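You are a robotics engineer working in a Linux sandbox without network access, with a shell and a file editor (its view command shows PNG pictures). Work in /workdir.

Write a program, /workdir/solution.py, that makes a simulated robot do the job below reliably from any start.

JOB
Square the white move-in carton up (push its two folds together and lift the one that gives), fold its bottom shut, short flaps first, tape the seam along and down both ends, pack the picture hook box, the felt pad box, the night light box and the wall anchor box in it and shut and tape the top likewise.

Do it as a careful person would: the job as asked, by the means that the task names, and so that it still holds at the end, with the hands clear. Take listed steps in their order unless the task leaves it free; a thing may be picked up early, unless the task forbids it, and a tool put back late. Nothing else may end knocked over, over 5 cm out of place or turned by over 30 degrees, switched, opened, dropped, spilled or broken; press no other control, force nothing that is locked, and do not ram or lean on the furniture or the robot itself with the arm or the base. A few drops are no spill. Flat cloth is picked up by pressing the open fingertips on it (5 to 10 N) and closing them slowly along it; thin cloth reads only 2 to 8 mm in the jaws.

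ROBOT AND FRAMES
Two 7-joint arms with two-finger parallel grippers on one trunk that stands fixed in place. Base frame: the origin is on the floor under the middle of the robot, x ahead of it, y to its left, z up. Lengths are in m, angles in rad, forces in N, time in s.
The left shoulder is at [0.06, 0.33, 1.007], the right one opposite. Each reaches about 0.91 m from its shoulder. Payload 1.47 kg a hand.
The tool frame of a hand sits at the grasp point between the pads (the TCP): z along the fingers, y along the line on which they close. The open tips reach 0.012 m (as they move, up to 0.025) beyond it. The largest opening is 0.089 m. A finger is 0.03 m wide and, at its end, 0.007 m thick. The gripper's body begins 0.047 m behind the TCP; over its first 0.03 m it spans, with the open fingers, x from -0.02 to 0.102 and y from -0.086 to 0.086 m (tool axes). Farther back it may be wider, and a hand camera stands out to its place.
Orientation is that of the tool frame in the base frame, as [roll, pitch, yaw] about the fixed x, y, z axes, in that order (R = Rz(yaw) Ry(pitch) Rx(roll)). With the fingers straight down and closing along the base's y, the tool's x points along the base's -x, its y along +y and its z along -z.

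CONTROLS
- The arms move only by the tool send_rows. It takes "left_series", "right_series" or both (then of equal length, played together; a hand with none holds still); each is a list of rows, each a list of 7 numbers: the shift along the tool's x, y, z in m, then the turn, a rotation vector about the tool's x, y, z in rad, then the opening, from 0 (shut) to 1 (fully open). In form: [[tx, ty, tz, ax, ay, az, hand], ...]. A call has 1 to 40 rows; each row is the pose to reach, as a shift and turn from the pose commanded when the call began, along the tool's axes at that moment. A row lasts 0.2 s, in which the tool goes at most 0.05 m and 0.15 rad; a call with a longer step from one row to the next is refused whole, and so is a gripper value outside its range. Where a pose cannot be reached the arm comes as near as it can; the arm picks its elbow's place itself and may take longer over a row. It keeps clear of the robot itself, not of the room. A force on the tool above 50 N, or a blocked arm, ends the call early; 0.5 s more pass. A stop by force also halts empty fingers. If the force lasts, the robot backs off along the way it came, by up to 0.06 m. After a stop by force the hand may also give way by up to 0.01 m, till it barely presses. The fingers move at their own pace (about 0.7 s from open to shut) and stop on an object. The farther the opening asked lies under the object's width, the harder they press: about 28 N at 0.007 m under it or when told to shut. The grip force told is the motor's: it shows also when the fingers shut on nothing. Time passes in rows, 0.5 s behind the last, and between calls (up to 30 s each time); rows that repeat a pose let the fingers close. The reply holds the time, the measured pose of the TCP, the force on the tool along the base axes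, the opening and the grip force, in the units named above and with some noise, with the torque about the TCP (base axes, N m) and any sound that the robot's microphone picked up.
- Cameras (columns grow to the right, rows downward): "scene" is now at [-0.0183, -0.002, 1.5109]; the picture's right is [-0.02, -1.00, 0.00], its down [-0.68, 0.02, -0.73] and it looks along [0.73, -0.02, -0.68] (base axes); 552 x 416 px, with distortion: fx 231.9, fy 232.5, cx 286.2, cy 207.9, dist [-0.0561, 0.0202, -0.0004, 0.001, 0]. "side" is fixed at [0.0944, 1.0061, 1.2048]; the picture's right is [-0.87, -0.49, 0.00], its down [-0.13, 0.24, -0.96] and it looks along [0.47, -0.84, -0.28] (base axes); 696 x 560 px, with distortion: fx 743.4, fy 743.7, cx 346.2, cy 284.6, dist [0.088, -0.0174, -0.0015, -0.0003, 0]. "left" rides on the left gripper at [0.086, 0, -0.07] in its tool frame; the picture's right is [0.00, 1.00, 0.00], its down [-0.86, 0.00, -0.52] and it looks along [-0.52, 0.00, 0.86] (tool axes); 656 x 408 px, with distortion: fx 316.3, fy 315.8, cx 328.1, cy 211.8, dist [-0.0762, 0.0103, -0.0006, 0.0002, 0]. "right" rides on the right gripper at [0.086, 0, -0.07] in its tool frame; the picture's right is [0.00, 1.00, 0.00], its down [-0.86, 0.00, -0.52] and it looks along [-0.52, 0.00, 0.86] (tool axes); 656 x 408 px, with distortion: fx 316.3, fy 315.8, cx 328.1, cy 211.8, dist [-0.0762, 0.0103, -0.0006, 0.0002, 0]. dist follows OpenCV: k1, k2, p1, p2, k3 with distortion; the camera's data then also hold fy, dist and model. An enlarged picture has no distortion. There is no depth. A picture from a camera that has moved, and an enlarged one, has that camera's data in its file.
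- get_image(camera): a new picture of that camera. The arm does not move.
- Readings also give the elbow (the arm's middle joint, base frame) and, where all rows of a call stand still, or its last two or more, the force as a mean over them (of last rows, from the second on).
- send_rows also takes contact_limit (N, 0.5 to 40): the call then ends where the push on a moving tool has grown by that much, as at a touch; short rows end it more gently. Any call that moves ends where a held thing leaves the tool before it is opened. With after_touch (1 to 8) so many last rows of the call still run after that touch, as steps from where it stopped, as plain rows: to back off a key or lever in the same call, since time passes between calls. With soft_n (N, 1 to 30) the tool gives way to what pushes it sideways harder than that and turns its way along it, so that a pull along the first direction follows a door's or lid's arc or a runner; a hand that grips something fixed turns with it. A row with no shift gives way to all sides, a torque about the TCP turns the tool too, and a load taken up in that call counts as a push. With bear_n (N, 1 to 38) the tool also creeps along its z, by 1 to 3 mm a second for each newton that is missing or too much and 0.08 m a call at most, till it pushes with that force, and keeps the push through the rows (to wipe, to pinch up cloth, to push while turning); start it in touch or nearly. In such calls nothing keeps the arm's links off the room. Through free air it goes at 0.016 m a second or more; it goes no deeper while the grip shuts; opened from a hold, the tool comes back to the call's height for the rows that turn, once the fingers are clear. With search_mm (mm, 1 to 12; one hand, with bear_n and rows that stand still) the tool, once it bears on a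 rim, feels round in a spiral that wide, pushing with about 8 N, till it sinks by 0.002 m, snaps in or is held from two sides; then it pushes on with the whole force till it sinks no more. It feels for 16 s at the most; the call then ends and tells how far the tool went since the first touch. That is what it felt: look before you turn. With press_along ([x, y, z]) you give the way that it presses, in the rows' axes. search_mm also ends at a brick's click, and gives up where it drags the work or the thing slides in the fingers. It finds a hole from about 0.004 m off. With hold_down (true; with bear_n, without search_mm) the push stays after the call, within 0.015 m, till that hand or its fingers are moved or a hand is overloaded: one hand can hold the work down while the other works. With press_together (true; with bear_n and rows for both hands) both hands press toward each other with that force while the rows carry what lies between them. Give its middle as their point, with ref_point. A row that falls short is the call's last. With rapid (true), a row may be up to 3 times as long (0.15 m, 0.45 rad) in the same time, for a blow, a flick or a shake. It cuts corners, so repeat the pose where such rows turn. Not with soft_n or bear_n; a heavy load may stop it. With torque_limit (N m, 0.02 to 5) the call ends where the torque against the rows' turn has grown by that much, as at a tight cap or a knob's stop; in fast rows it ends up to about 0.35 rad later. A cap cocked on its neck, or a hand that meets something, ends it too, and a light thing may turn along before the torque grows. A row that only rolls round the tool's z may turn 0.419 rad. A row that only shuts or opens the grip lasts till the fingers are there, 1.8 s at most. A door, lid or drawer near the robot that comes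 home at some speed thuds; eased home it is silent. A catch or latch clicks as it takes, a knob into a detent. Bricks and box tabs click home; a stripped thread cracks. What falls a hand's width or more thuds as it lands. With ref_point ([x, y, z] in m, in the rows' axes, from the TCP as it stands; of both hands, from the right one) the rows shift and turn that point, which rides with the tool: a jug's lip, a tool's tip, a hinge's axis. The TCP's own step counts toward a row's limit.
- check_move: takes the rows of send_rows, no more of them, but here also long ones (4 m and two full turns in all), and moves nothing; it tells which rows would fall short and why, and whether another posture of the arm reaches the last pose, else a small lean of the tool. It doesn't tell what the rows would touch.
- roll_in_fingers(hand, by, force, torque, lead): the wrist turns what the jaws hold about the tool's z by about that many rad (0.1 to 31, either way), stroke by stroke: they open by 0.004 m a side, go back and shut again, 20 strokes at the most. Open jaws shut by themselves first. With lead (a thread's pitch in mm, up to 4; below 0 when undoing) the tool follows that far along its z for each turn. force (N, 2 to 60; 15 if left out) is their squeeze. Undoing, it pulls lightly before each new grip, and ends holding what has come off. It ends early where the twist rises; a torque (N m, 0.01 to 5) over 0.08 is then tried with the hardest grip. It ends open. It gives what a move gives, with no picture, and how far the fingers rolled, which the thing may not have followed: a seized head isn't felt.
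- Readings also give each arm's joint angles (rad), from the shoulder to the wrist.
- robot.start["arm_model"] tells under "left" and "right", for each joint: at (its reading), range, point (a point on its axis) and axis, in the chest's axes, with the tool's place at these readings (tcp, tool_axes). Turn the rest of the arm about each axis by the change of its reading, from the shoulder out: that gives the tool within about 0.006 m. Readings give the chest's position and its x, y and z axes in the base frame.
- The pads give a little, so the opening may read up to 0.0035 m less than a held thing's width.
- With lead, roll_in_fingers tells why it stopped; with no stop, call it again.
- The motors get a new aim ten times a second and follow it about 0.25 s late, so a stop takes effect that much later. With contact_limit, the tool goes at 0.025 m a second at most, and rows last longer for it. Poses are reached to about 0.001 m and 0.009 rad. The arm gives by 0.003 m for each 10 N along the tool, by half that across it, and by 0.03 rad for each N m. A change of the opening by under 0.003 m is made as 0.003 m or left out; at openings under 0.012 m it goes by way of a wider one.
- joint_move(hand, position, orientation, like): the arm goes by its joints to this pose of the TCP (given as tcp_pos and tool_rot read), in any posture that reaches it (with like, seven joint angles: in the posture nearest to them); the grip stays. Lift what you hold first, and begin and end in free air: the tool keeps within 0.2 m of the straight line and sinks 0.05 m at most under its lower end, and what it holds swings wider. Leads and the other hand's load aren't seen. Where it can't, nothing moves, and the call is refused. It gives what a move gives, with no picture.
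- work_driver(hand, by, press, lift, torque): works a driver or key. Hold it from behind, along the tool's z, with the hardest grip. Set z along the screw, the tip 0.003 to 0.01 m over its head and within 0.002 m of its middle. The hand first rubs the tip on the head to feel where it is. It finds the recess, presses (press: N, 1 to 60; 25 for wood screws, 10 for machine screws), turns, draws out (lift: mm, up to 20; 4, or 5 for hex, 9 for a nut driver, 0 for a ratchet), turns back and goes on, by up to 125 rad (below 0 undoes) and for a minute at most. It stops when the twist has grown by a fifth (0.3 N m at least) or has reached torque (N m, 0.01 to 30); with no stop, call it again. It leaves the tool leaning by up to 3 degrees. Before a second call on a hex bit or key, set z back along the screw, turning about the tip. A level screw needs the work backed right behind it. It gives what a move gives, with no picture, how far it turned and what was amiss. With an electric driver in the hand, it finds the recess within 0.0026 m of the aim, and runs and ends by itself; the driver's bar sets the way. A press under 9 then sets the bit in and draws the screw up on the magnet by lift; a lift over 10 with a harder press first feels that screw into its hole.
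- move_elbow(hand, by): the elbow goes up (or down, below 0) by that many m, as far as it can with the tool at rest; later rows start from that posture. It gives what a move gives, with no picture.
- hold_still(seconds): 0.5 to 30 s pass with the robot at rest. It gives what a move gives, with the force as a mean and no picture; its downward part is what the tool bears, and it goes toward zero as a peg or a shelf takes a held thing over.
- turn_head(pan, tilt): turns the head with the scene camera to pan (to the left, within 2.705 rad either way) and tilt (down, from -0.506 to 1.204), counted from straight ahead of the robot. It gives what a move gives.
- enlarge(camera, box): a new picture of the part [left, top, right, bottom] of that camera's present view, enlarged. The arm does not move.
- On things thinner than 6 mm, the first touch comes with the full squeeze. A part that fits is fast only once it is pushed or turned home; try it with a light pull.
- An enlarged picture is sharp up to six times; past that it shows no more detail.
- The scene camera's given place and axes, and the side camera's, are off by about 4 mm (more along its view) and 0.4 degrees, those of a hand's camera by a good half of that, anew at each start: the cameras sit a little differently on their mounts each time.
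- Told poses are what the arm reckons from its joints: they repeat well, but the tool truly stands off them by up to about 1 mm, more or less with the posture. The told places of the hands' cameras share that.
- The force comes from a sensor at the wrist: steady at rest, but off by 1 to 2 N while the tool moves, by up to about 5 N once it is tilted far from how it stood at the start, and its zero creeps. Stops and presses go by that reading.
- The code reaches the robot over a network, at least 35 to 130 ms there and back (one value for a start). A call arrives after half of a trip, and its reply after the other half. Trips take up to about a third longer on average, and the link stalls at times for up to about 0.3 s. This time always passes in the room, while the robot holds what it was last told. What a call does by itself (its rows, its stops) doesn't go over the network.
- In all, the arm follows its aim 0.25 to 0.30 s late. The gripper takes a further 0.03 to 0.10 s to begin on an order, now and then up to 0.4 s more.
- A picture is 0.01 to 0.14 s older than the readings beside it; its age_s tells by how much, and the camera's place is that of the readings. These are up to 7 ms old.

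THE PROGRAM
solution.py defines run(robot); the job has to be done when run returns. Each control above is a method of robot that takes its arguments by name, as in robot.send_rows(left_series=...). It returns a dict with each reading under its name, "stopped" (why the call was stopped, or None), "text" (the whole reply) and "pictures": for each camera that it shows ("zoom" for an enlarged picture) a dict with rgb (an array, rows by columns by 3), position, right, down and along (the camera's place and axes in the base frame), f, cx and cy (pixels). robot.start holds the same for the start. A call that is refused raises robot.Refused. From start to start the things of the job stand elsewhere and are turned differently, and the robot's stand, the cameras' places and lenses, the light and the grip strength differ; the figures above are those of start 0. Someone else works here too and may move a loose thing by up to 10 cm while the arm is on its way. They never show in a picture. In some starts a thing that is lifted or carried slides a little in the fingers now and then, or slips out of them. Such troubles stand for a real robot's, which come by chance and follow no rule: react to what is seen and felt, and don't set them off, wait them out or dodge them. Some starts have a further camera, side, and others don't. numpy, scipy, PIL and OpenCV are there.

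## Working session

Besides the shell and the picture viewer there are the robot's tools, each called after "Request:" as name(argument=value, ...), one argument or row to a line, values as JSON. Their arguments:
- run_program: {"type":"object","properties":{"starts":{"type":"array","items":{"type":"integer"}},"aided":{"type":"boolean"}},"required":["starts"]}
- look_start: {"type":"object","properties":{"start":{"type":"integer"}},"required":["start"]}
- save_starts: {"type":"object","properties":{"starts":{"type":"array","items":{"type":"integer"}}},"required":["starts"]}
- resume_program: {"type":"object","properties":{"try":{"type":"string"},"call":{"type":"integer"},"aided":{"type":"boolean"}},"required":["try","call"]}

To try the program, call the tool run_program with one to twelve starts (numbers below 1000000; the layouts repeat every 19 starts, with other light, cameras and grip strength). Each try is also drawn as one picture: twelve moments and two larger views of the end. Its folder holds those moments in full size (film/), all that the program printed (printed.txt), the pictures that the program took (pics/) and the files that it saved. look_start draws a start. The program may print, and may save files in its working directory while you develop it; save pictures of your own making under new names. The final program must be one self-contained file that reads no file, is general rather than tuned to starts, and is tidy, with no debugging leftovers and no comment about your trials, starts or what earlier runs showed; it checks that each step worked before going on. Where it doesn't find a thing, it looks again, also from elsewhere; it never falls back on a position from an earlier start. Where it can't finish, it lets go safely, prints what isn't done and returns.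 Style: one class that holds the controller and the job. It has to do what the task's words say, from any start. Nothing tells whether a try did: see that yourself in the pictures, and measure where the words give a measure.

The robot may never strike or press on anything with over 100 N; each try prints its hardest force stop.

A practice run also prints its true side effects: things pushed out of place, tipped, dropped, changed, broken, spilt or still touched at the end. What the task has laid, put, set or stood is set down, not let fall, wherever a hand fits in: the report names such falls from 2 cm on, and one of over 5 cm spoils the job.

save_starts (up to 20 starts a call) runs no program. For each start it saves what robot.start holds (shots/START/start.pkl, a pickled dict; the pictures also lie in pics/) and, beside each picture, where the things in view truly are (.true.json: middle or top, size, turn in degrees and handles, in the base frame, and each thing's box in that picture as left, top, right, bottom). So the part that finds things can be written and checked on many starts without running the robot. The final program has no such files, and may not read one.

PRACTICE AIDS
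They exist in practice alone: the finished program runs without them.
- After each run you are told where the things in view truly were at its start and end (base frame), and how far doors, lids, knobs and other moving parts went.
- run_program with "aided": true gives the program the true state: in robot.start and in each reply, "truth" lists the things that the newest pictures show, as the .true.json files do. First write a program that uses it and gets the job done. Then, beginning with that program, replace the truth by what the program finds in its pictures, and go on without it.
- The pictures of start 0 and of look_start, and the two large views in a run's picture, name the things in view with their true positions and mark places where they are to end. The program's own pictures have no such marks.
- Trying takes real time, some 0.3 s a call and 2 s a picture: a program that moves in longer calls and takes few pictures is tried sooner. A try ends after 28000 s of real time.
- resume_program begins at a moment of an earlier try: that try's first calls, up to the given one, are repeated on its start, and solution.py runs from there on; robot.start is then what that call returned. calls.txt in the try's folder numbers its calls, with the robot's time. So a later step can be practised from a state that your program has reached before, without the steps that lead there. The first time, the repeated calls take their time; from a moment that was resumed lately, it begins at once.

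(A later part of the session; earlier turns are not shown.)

```bash
cd /workdir; sed -n '215,700p' src/d_job.py
```

```text
    def taping_needs(self, place, middle):
        """The poses of the taping that stretch and fold the arms the most."""
        top = middle + HEIGHT / 2
        beside = shifted(self.taping(place, 0.144, TABLE + 0.055, 0), 0.11 * heading(place.yaw - 90))
        return [("left", self.holding_strip(place, top)), ("left", self.holding_seam(place, top)), ("right", beside),
                ("right", self.taping(place, 0.138, top - 0.05, 0)),
                ("right", self.taping(place, -0.135, top, NEAR_LEAN))]

    def work_spot(self, middle):
        """Where both hands can shut and tape the carton whose walls have their middle at this height.

        The best place for the taping alone, close to that, is noted as well.
        """
        def needs(place):
            needed = [*self.taping_needs(place, middle), ("left", self.folding_long("left", place, middle, 85)),
                      *self.clamp(place._replace(yaw=place.yaw - 90), WIDTH, middle, -30).items()]
            if middle == UPRIGHT:
                return needed + [("left", self.packing(place, box, *step))
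                                 for box in BOXES[:2] for step in ((0.0,), (0.175, 12))]
            return needed + [("left", self.beside_long("left", place, middle)),
                             *((hand, self.folding_short(hand, place, middle, angle))
                               for hand in HANDS for angle in (0, 110))]

        foot = patch(-LENGTH / 2, LENGTH / 2, -WIDTH / 2, WIDTH / 2)
        hands = (patch(-0.08, 0.08, 0.0, WIDTH / 2 + 0.055) if middle == UPRIGHT
                 else patch(-0.03, 0.03, -WIDTH / 2 - 0.055, WIDTH / 2 + 0.055))
        taping = np.vstack([foot, patch(0.0, LENGTH / 2 + 0.09, -0.03, 0.03)])
        gun = joined(self.taping(Place(0.0, 0.0, 0.0), -0.135, middle + HEIGHT / 2, NEAR_LEAN), inverse(self.gun_hold))
        search = partial(self.best_spot, yaws=range(-22, 3, 4), foot=foot * 0.85, butt=gun.at + gun.axes @ GUN_BUTT)
        spot = search(Place(0.63, -0.15, -14), zones=np.vstack([taping, hands]), poses=needs)
        self.taping_spot = search(spot, zones=taping, poses=partial(self.taping_needs, middle=middle))
        return spot

    @staticmethod
    def pinching(hand, place, middle, depth, gap, angle=0.0):
        """A hand astride the rim of the long flap on its side, which is bent outward by this angle."""
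        way, outward = heading(place.yaw), heading(place.yaw + 90) * SIDES[hand]
        flap, skew = UP * cos(angle) + outward * sin(angle), 0.45 if hand == "left" else 0.0
        hinge = point(place, z=middle + HEIGHT / 2) + outward * WIDTH / 2
        return tips_at(hinge + flap * (FLAP - depth), frame(way * skew - flap, way), gap)

    def stand_up(self):
        """Roll the squared carton onto its top flaps."""
        def find():
            angle = self.find_tube()
            return self.lying(self.carton, angle)

        def poses(place):
            return [*self.clamp(place, LENGTH, ON_FLAPS + 0.035, 30 - first).items(),
                    ("right", self.pinching("right", place, ON_FLAPS, 0.0, 0.0))]

        spot, first = self.work_spot(ON_FLAPS), 60 if self.bottom_near else -30
        zones = np.array([heading(angle) * 0.135 for angle in range(0, 360, 15)])
        foot = patch(-LENGTH / 2, LENGTH / 2, -WIDTH / 2, WIDTH / 2)
        end = self.best_spot(spot._replace(yaw=-80), range(-100, -69, 5), zones, foot, poses)
        self.roll(find, end, LENGTH, (TABLE + (WIDTH + CARD) / 2, 0.902, ON_FLAPS), (first, 30 - first))
        self.carton = end

    def swing_round(self):
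        """Take the carton by a flap and slide it round until its seam points at the robot."""
        def pinching(place, depth, gap):
            return self.pinching("right", place, ON_FLAPS, depth, gap)

        spot = self.work_spot(ON_FLAPS)
        for _ in range(3):
            start = self.hover(lambda place: {"right": pinching(place, -0.03, 0.04)}, 1.05, self.find_open_tube)
            self.go("right", pinching(start, -0.02, 0.04), pinching(start, 0.025, 0.04), speed=EASY)
            if self.grip("right", 0.0) > 0.002:
                self.go("right", *(pinching(between(start, spot, share), 0.025, 0.0)
                                   for share in np.linspace(0, 1, 9)[1:]), speed=0.008, turn=0.05)
                self.carton = spot
            self.grip("right", 0.03)
            self.nudge("right", 0.06 * UP)
            self.park("right")
            self.find_open_tube()
            if apart(self.carton, spot) < 0.02 and abs(self.carton.yaw - spot.yaw) < 5:
                return
        raise Trouble("the carton does not slide round")

    def turn_upright(self):
        """Two quarter turns, by way of standing on an end."""
        def find():
            self.find_shape({self.middle: standing(ON_FLAPS, SHUT) if self.middle == ON_FLAPS else ENDWISE})
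            return self.carton._replace(yaw=self.carton.yaw - 90)

        spot = self.work_spot(UPRIGHT)
        for low, high, rest in ((ON_FLAPS, 0.92, ON_END), (ON_END, 0.878, UPRIGHT)):
            if self.middle == low:
                self.roll(find, spot._replace(yaw=spot.yaw - 90), WIDTH, (low, high, rest), (60, -30))
                self.middle, self.carton = rest, spot

    # Folding the flaps

    @staticmethod
    def on_flap(hinge, outward, angle, radius, off, axes, side=1):
        """Shut fingers on the outer face (side -1: the inner) of a flap that is folded in by this angle."""
        normal = (outward * cos(angle) + UP * sin(angle)) * side
        return touching(hinge + radius * (UP * cos(angle) - outward * sin(angle)) + normal * (CARD / 2 + off),
                        normal, axes)

    def folding_short(self, hand, place, middle, angle, radius=0.05, off=0.0):
        """The right hand takes the far short flap, the left hand the near one."""
        sign, leans = (1, [-0.25, 0.03, 0.03]) if hand == "right" else (-1, [0.35, 0.35, 0.1])
        lean = np.interp(angle, [20, 80, 150], leans)
        outward = heading(place.yaw) * sign
        axes = frame(-UP - outward * lean + heading(place.yaw + 90) * sign * 0.13, outward)
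        hinge = point(place, sign * LENGTH / 2, 0.0, middle + SHORT_HINGE)
        return self.on_flap(hinge, outward, angle, radius, off, axes)

    def folding_long(self, hand, place, middle, angle, radius=0.05, off=0.0, along=0.0):
        lean, back = (26.5, 0.4) if hand == "left" else (np.clip(12 - angle, 26.5, 45), 0.0)
        outward = heading(place.yaw + 90) * SIDES[hand]
        hinge = point(place, along, SIDES[hand] * WIDTH / 2, middle + HEIGHT / 2)
        axes = frame(-UP * cos(lean) - outward * sin(lean) + back * heading(place.yaw), outward)
        return self.on_flap(hinge, outward, angle, radius, off, axes)

    def beside_long(self, hand, place, middle, height=0.0):
        """A hand outside the long flap on its side, however far that is spread."""
        step = (0, 0.03, 0.075) if middle == ON_FLAPS else (SPREAD[hand], 0.1 if hand == "right" else 0.07, 0.01)
        return shifted(self.folding_long(hand, place, middle, *step), height * UP)

    @staticmethod
    def holding_short(place, along, z, gap=OPEN):
        """The right hand with its fingertips in line with the seam, out of the left long flap's way."""
        outward = heading(place.yaw - 90)
        return touching(point(place, along, -0.038, z), UP, leaning(outward, 12, outward), gap)

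    @staticmethod
    def holding_seam(place, z):
        """Open jaws with a fingertip on each long flap, near the end where the tape comes last."""
        way = heading(place.yaw)
        return touching(point(place, -0.05, 0.0, z), UP, leaning(-way, 28, way), 0.06)

    @staticmethod
    def holding_strip(place, z):
        """Shut fingers on the left long flap, out of the gun's way."""
        return touching(point(place, -0.02, 0.058, z), UP, leaning(heading(place.yaw + 90), 35, heading(place.yaw)))

    def fold_short_flaps(self):
        """Bend the bottom's short flaps in turn; the idle hand keeps the carton from sliding."""
        def poses(hand, *steps):
            return [self.folding_short(hand, self.carton, ON_FLAPS, *step) for step in steps]

        self.hover(lambda place: {hand: self.folding_short(hand, place, ON_FLAPS, 0, 0.11, 0.014) for hand in HANDS},
                   ON_FLAPS + 0.18, lambda: self.find_carton(ON_FLAPS, ALL_UP, LONG_UP, shears=(-8, -4, 0, 4, 8)))
        for hand, idle in (HANDS[::-1], HANDS):
            self.move({hand: poses(hand, (0, 0.055, 0.014)), idle: poses(idle, (0, -0.008, 0.014))}, 0.02)
            self.tare(hand)
            self.move({hand: poses(hand, (0, 0.055)), idle: poses(idle, (0, -0.008))}, SLOW)
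            self.go(hand, *poses(hand, *((angle, 0.052) for angle in np.linspace(10, 110, 11))), speed=0.008)
            self.dwell(hand, 6)
            self.go(hand, *poses(hand, *((angle,) for angle in np.linspace(110, 45, 5)), (25, 0.06, 0.01)), speed=EASY)
            self.move({hand: poses(hand, (0, 0.055, 0.014)), idle: poses(idle, (0, -0.008, 0.014))}, 0.02)
        self.move({hand: [within_reach(hand, poses(hand, (0, 0.11, 0.014))[0])] for hand in HANDS})

    def dwell(self, hand, seconds):
        """Hold a flap bent, so that its crease sets, and feel that it pushes back."""
        self.wait(seconds)
        if np.linalg.norm(self.force(hand)) < 1.0:
            raise Trouble("a flap has slipped from under the finger")

    def crease_short_flaps(self):
        """Press both short flaps so far into the empty carton that they spring back no higher than its rim."""
        def play(steps, speed):
            self.move({hand: [self.folding_short(hand, self.carton, ON_FLAPS, *step) for step in steps]
                       for hand in HANDS}, speed)

        self.hover(lambda place: {hand: self.folding_short(hand, place, ON_FLAPS, 0, 0.11, 0.014) for hand in HANDS},
                   ON_FLAPS + 0.16, lambda: self.find_carton(ON_FLAPS, LONG_UP))
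        play([(20, 0.1), (50, 0.052)], 0.02)
        play([(angle, 0.052) for angle in np.linspace(60, 156, 10)], 0.008)
        self.wait(10)
        play([(angle,) for angle in np.linspace(156, 70, 6)] + [(20, 0.1)], EASY)

    def pin_short_flaps(self):
        """Fold the top's near flap, then the far one with jaws so wide that they end up holding both down."""
        def near(place, angle, radius=0.046, off=0.0):
            outward = -heading(place.yaw)
            hinge = point(place, -LENGTH / 2, 0.028, UPRIGHT + SHORT_HINGE)
            axes = leaning(outward, np.interp(angle, [0, 65], [18, 38]), outward)
            return self.on_flap(hinge, outward, angle, radius, off, axes)

        def far(angle, radius=0.064, off=0.0):
            off += CARD / 2
            return self.holding_short(place, (LENGTH - OPEN) / 2 - radius * sin(angle) + off * cos(angle),
                                      UPRIGHT + SHORT_HINGE + radius * cos(angle) + off * sin(angle))

        stack = FLOOR + BOXES[0].height + BOXES[2].height
        place = self.hover(lambda place: {"left": shifted(near(place, 0, 0.11, 0.03), 0.06 * heading(place.yaw + 90)),
                                          "right": self.holding_short(place, 0.05, UPRIGHT + 0.17, 0.0)},
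                           UPRIGHT + 0.2, lambda: self.find_carton(UPRIGHT, SHORT_UP, *SHORT_SPRUNG))
        self.tare(*HANDS)
        if self.flaps[1] == 0:
            self.go("right", self.holding_short(place, 0.05, stack + 0.015, 0.0), speed=0.025)
            self.go("right", self.holding_short(place, 0.05, stack + 0.002, 0.0), speed=SLOW)
            self.hold_down("right", 10.0, 0.0004)
        self.go("left", near(place, 0, 0.055, 0.02), speed=0.02)
        self.go("left", *(near(place, angle) for angle in range(0, 101, 10)), speed=0.008)
        self.dwell("left", 0.5)
        self.press("left", -UP, 11.0, 0.018)
        self.go("right", self.holding_short(place, 0.05, UPRIGHT + 0.17, 0.0), speed=0.03)
        place = self.carton = self.glimpse(standing(UPRIGHT, FAR_UP), 0.03, 7) or place     # The push slides it.
        self.go("right", far(0, 0.11, 0.02), speed=0.03)
        self.grip("right", OPEN)
        self.tare("right")
        self.go("right", far(0, 0.064, 0.02), speed=EASY)
        if self.force("right") @ UP < -3.0:
            raise Trouble("a finger has landed on the far flap's rim")
        self.go("right", *(far(angle) for angle in range(0, 97, 8)), speed=0.008)
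        self.dwell("right", 0.5)
        self.hold_down("right", 13.0, 0.0006, 0.035)
        self.go("left", near(place, 70, 0.046, 0.02), near(place, 0, 0.11, 0.03), speed=0.02)
        outside = shifted(self.beside_long("left", place, UPRIGHT, 0.11), 0.1 * heading(place.yaw + 150))
        self.travel({"left": outside}, 1.0)
        self.go("left", self.beside_long("left", place, UPRIGHT, 0.08))

    def fold_long_flap(self, hand, along):
        def poses(*angles):
            return [self.folding_long(hand, self.carton, self.middle, angle, radius, 0.0, along)
                    for angle, radius in zip(angles, np.interp(angles, [0, 45], [0.062, 0.048]))]

        self.go(hand, self.beside_long(hand, self.carton, self.middle))
        self.tare(hand)
        self.go(hand, *poses(*range(SPREAD[hand], 0, 10) if self.middle == UPRIGHT else (), 0), speed=EASY)
        for angles in ((10, 20), (30, 40), (55, 70, 85, 95)):
            self.go(hand, *poses(*angles), speed=0.008)
            if np.linalg.norm(self.force(hand)) > 22:
                raise Trouble("a long flap catches on the short ones")

    def fold_long_flaps(self):
        """Fold the long flaps over the short ones and end with the left hand on both."""
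        middle, top = self.middle, self.middle + HEIGHT / 2 + CARD / 2
        if middle == UPRIGHT and not self.top_folded:
            self.pin_short_flaps()
        else:
            self.hover(lambda place: {hand: self.beside_long(hand, place, middle, 0.11) for hand in HANDS},
                       middle + 0.18, lambda: self.find_carton(middle, LONG_UP, AJAR, SHUT))
        place = self.carton
        if middle == ON_FLAPS:
            self.go("right", self.folding_long("right", place, middle, 0, -0.008, 0.03))
            self.go("right", self.folding_long("right", place, middle, 0, -0.008), speed=0.008)
        self.fold_long_flap("left", 0.0)
        self.hold_down("left", 18.0)
        if middle == UPRIGHT:
            self.top_folded = True
            self.nudge("right", 0.1 * UP, 0.02)
            self.go("right", self.beside_long("right", place, middle, 0.12))
        self.fold_long_flap("right", 0.05)
        self.go("left", self.folding_long("left", place, middle, 50, 0.06, 0.04), speed=EASY)
        self.travel({"left": self.holding_seam(place, top + 0.075)}, top + 0.1)
        self.tare("left")
        self.go("left", self.holding_seam(place, top + 0.003), speed=0.008)
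        self.hold_down("left", 12.0)
        self.go("right", self.folding_long("right", place, middle, 60, 0.05, 0.05, 0.05),
                self.beside_long("right", place, middle, 0.13))
        self.hold_down("left", 16.0)

    # Packing

    def spread_long_flaps(self):
        """Bend the long flaps outward so that a hand fits in; each holds the carton down for the other."""
        def pinch(depth, gap, angle=0.0):
            return self.pinching("left", self.carton, UPRIGHT, depth, gap, angle)

        def push(angle, radius=0.052, off=0.0):
            outward = heading(self.carton.yaw - 90)
            hinge = point(self.carton, 0.0, -WIDTH / 2, UPRIGHT + HEIGHT / 2)
            return self.on_flap(hinge, outward, -angle, radius, off, leaning(outward, 5 + angle / 8, outward), side=-1)

        self.hover(lambda place: {"left": within_reach("left", pinch(-0.03, 0.04)),
                                  "right": shifted(push(0, 0.12), heading(place.yaw - 90) * 0.1)},
                   0.98, lambda: self.find_carton(UPRIGHT, ALL_UP, SHORT_UP))
        self.go("left", pinch(-0.02, 0.04), pinch(0.035, 0.04), speed=EASY)
        if self.grip("left", 0.0) < 0.002:
            raise Trouble("the left long flap is not in the jaws")
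        self.go("right", push(0, 0.11, 0.012), push(0, 0.055, 0.012), speed=0.02)
        self.tare("right")
        self.go("right", *(push(angle) for angle in np.linspace(0, 112, 13)), speed=0.008)
        self.go("left", *(pinch(0.035, 0.0, angle) for angle in range(10, 61, 10)), speed=EASY, turn=0.07)
        self.dwell("right", 5)
        self.go("left", *(pinch(0.035, 0.0, angle) for angle in (45, 30, 18)), speed=EASY, turn=0.07)
        self.go("right", *(push(angle) for angle in range(100, 39, -15)), push(30, 0.06, 0.01), push(20, 0.11),
                speed=EASY)
        self.grip("left", 0.03)
        self.go("left", pinch(-0.03, 0.03, 18), speed=0.02)
        self.park(*HANDS, height=0.98)

    @staticmethod
    def box_hold(box, turn=0, pitch=BOX_PITCH):
        """The hand on a box, seen from the middle of its underside; turned by 90, it takes the ends."""
        span = box.length if turn % 180 else box.width
        return touching(UP * max(0.003, box.height - 0.026), UP, leaning(-heading(turn), pitch, heading(turn)), span)

    def packing(self, place, box, height, lean=None):
        """The left hand with a box so high above its place in the carton, as it rests on its near edge."""
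        index = BOXES.index(box)
        along, least = STACKS[index % 2]
        lean = max(least, lean or 0)
        axes = frame(UP * cos(lean) - heading(place.yaw) * sin(lean), heading(place.yaw - 90))
        edge = point(place, along, -0.02, FLOOR + sum(under.height for under in BOXES[index % 2:index:2]) + height)
        return joined(Pose(edge + axes[:, 1] * box.width / 2, axes), self.box_hold(box))._replace(gap=None)

    def choose_hold(self, box, place):
        """The hand, turn and pitch to take a box with: those for packing if there is reach and room."""
        def spare(choice):
            pose = joined(lying_pose(place, BOARD), self.box_hold(box, *choice[1:]))
            return min(spare_reach(choice[0], pose), spare_room(self.carton, pose))

        for hands, turns, pitch in ((["left"], (0, 180), BOX_PITCH), (HANDS, (0, 180), 35),
                                    (HANDS, (0, 90, 180, 270), 35), (HANDS, (0, 90, 180, 270), 50)):
            best = max(((hand, turn, pitch) for hand in hands for turn in turns), key=spare)
            if spare(best) > 0.008:
                return best
        raise Trouble(f"the {box.name} lies out of reach")

    def take_box(self, box):
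        """Find a box, look again from above, grip it and lift it; returns the hand and its pitch."""
        for _ in range(4):
            guess = place = self.find_box(box)
            hand, turn, pitch = self.choose_hold(box, place)
            hold = self.box_hold(box, turn, pitch)
            wide = hold._replace(gap=min(OPEN, hold.gap + 0.024))

            def above(height):
                pose = joined(lying_pose(place, BOARD), wide)
                return within_reach(hand, shifted(pose, height * unit(UP - pose.axes[:, 2])))

            self.travel({hand: above(0.12)}, 0.98)
            place, seen = self.fit_box(self.picture("get_image", camera=hand), box, guess, 0.018)
            if seen > 0.75:
                self.go(hand, above(0.04))
                self.tare(hand)
                if not self.touch(hand, above(0.0).at - self.aim[hand].at, 4.0):
                    if abs(self.grip(hand, hold.gap - 0.005) - hold.gap) < 0.004:
                        self.held[hand], self.box_grip, self.last_box = box, hold, box
                        self.correct_sight(point(guess, z=BOARD + box.height), point(place, z=BOARD + box.height))
                        self.go(hand, *(above(height)._replace(gap=None) for height in (0.04, 0.12)), speed=0.02)
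                        return hand, pitch
                self.grip(hand, wide.gap)
                self.go(hand, above(0.12))
            self.park(hand, height=0.98)
        raise Trouble(f"the {box.name} is not to be had")

    def set_down(self, hand, pose):
        """Lower the box that a hand holds until it rests, at about this pose, and open the jaws a little."""
        self.tare(hand)
        rests = (self.send(self.rows({hand: [shifted(pose, 0.012 * UP)]}, 0.005, 0.05), contact_limit=5.0)
                 or self.touch(hand, -0.035 * UP))
        if not rests or self.pose(hand).at[2] > pose.at[2] + 0.024:      # It may have slid down in the jaws.
            raise Trouble(f"the {self.held[hand].name} does not come to rest where it should")
        self.held[hand] = None
        self.grip(hand, min(OPEN, self.pose(hand).gap + 0.0095))

    def put_aside(self, hand):
        """Put the box that a hand holds on a free spot from where the left hand can pack it."""
        def poses(place):
            return [(hand, joined(lying_pose(place, TABLE), self.box_grip)),
                    ("left", joined(lying_pose(place, TABLE), self.box_hold(self.held[hand])))]

        zones = patch(-0.07, 0.07, -0.07, 0.07)
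        spot = self.best_spot(Place(0.55, 0.15, -20), range(-80, 41, 20), zones, zones, poses)
        goal = poses(spot)[0][1]._replace(gap=None)
        self.travel({hand: shifted(goal, 0.06 * UP)}, 0.98)
        self.set_down(hand, goal)
        self.last_box = None
        self.nudge(hand, 0.08 * UP)
        self.park(hand, height=0.98)

    def pack(self, box):
        for _ in range(3):
            self.find_carton(UPRIGHT, SHORT_UP)
            if box == self.last_box and self.lies_inside(box):
                return
            self.map_table()
            hand, pitch = self.take_box(box)
            if pitch == BOX_PITCH:
                break
            self.put_aside(hand)
        else:
            raise Trouble(f"the {box.name} stays out of reach")
        self.go("left", within_reach("left", shifted(self.aim["left"], (0.99 - self.aim["left"].at[2]) * UP)))
        place = self.hover(lambda place: {"left": self.packing(place, box, 0.2, 15)}, 0.99,
                           lambda: self.find_carton(UPRIGHT, SHORT_UP))
        above, inside = (within_reach("left", self.packing(place, box, *step), 0.003) for step in ((0.175, 12), (0.0,)))
        self.go("left", above)
        self.set_down("left", inside)
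        self.nudge("left", 0.04 * UP)
        self.go("left", above, speed=0.025)
        if not self.lies_inside(box):
            raise Trouble(f"the {box.name} does not lie in the carton")

    def lies_inside(self, box):
        """Whether the left hand's camera sees the colour of this box within the carton's walls."""
        self.travel({"left": self.packing(self.carton, box, 0.2, 15)}, 0.99)
        picture = self.picture("get_image", camera="left")
        self.park("left", height=0.99)
        inside = lattice(np.arange(-0.1, 0.1, 0.003), np.arange(-0.065, 0.065, 0.003), FLOOR + 0.05)
        shown = colours(sample(picture["rgb"], project(picture, placed(self.carton, inside))))[box.label]
        return shown.sum() * 0.003 ** 2 > 0.15 * box.length * box.width

    # Taping

    def gripping_gun(self, gun, height, gap, tilt=0.0, pitch=0.0):
        turn = Rotation.from_euler("xy", [tilt, pitch], degrees=True).as_matrix()
        tilted = Pose(GUN_RIM - turn @ GUN_RIM + height * UP, turn)
        return joined(joined(lying_pose(gun), tilted), self.gun_hold)._replace(gap=gap)

    def taping(self, place, along, z, lean):
        """The hand that has the gun's roller here, with the handle leaning toward the near end."""
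        axes = frame(heading(place.yaw - 90), heading(place.yaw) * sin(lean) - UP * cos(lean))
        return joined(Pose(point(place, along, 0.0, z) - axes @ ROLLER, axes), self.gun_hold)

    def take_gun(self):
        for _ in range(3):
            above = joined(lying_pose(self.gun, 0.13), on_gun(20))._replace(gap=0.06)
            self.travel({"right": above}, 1.03)
            gun, seen = fit_edges(self.picture("get_image", camera="right"), GUN_EDGES, self.gun, 0.02, 6)
            if seen > 0.5:
                self.gun_hold = self.first_hold = upright_hold(gun)
                self.go("right", self.gripping_gun(gun, 0.035, 0.06))
                self.tare("right")
                if not self.touch("right", -0.035 * UP, 4.0) and abs(self.grip("right", 0.0) - HANDLE[0]) < 0.005:
                    if not self.gun_home:
                        self.correct_sight(point(self.gun, z=ROLL_TOP), point(gun, z=ROLL_TOP))
                    self.gun, self.gun_home, self.first_slip = gun, self.gun_home or gun, self.find_slip()
                    self.held["right"] = GUN
                    return
                self.grip("right", 0.06)
                self.go("right", within_reach("right", above))
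            self.park("right")
            self.gun = self.find_gun()
        raise Trouble("the tape gun is not to be had")

    def gun_way(self, place, along, height, pitch=90, slide=0.0):
        """The gun's way on the table from a place, and on through the air till it hangs beside the carton.

        It is tilted on the table first: lifted level, it would sag in the jaws. With slide it stays down for longer.
        """
        beside = Place(*point(self.carton, along - GUN_RIM[0], -0.08 - GUN_RIM[1])[:2], self.carton.yaw)
        nearer = between(Place(min(place.x, 0.67), max(place.y, -0.55), -35.0), beside, slide)
        low = [self.gripping_gun(between(place, nearer, share), 0.001 * (share > 0), 0.0, tilt)
               for share, tilt in ((0.0, 0), (0.1, 0), (0.7, 0), (0.8, 15), (0.9, 30), (1.0, 45))]
        high = [self.gripping_gun(between(nearer, beside, share), np.interp(share, [0, 1 / 3, 1], [0, 0.055, height]),
                                  0.0, min(90, 45 + pitch * share / 1.2), pitch * share)
                for share in np.linspace(0, 1, 7)[1:]]
        return low, high

    def put_gun_back(self, low, high=()):
        """Take the gun backward along a way that begins at its home, and let go of it there."""
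        self.go("right", *high[::-1], speed=0.025, turn=0.09)
        self.held["right"] = None
        self.go("right", *low[::-1], speed=EASY, turn=0.07)
        self.grip("right", 0.06)
        self.go("right", within_reach("right", shifted(self.aim["right"], 0.12 * UP)))
        self.gun = self.gun_home

    def return_gun(self):
        """From the near wall the gun goes aside and straight down to the table, where a slip does no harm."""
        if self.held["right"]:
            foot = self.middle + HEIGHT / 2 - TAPE_ENDS[self.middle]
            self.put_gun_back(*self.gun_way(self.gun_home, -0.17, foot - TABLE, 72, 0.4))
        self.park(*HANDS)

    def fetch_gun(self):
        """See that the gun lies in its place; if it has slipped out of the hand, bring it back there."""
        for _ in range(7):
            self.gun = self.fit_gun(self.gun_home)
            if self.gun:
                return
            rest, place = self.find_fallen_gun()
            self.gun = self.fit_gun(place) if rest == ON_PLATE else None
            if self.gun and apart(place, self.gun_home) < 0.04 and abs(wrap(place.yaw - self.gun_home.yaw)) < 25:
                return
            self.shift_gun(rest, self.gun or place)
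        raise Trouble("the tape gun does not get back to its place")

    def way_home(self, rest, place, hold):
        """The hand's way with the fallen gun: into the open, round, and then home or over toward its plate.

        It ends early where the arm would not reach or the hand would meet the table.
        """
        def twist(yaw):
            return (yaw + bearing(hold.axes[:, 0]) - LEAST_TWIST["right"]) % 360

        clearing = Place(self.table_edge + 0.2, min(-0.55, self.carton.y - 0.34), -35.0)
        place = place._replace(yaw=clearing.yaw + twist(place.yaw) - twist(clearing.yaw))
```

```bash
cd /workdir; cp solution.py v/final_110.py; rm -rf src_110; cp -r src src_110
grep -c 'Dev\b' solution.py
```

```text
0
```

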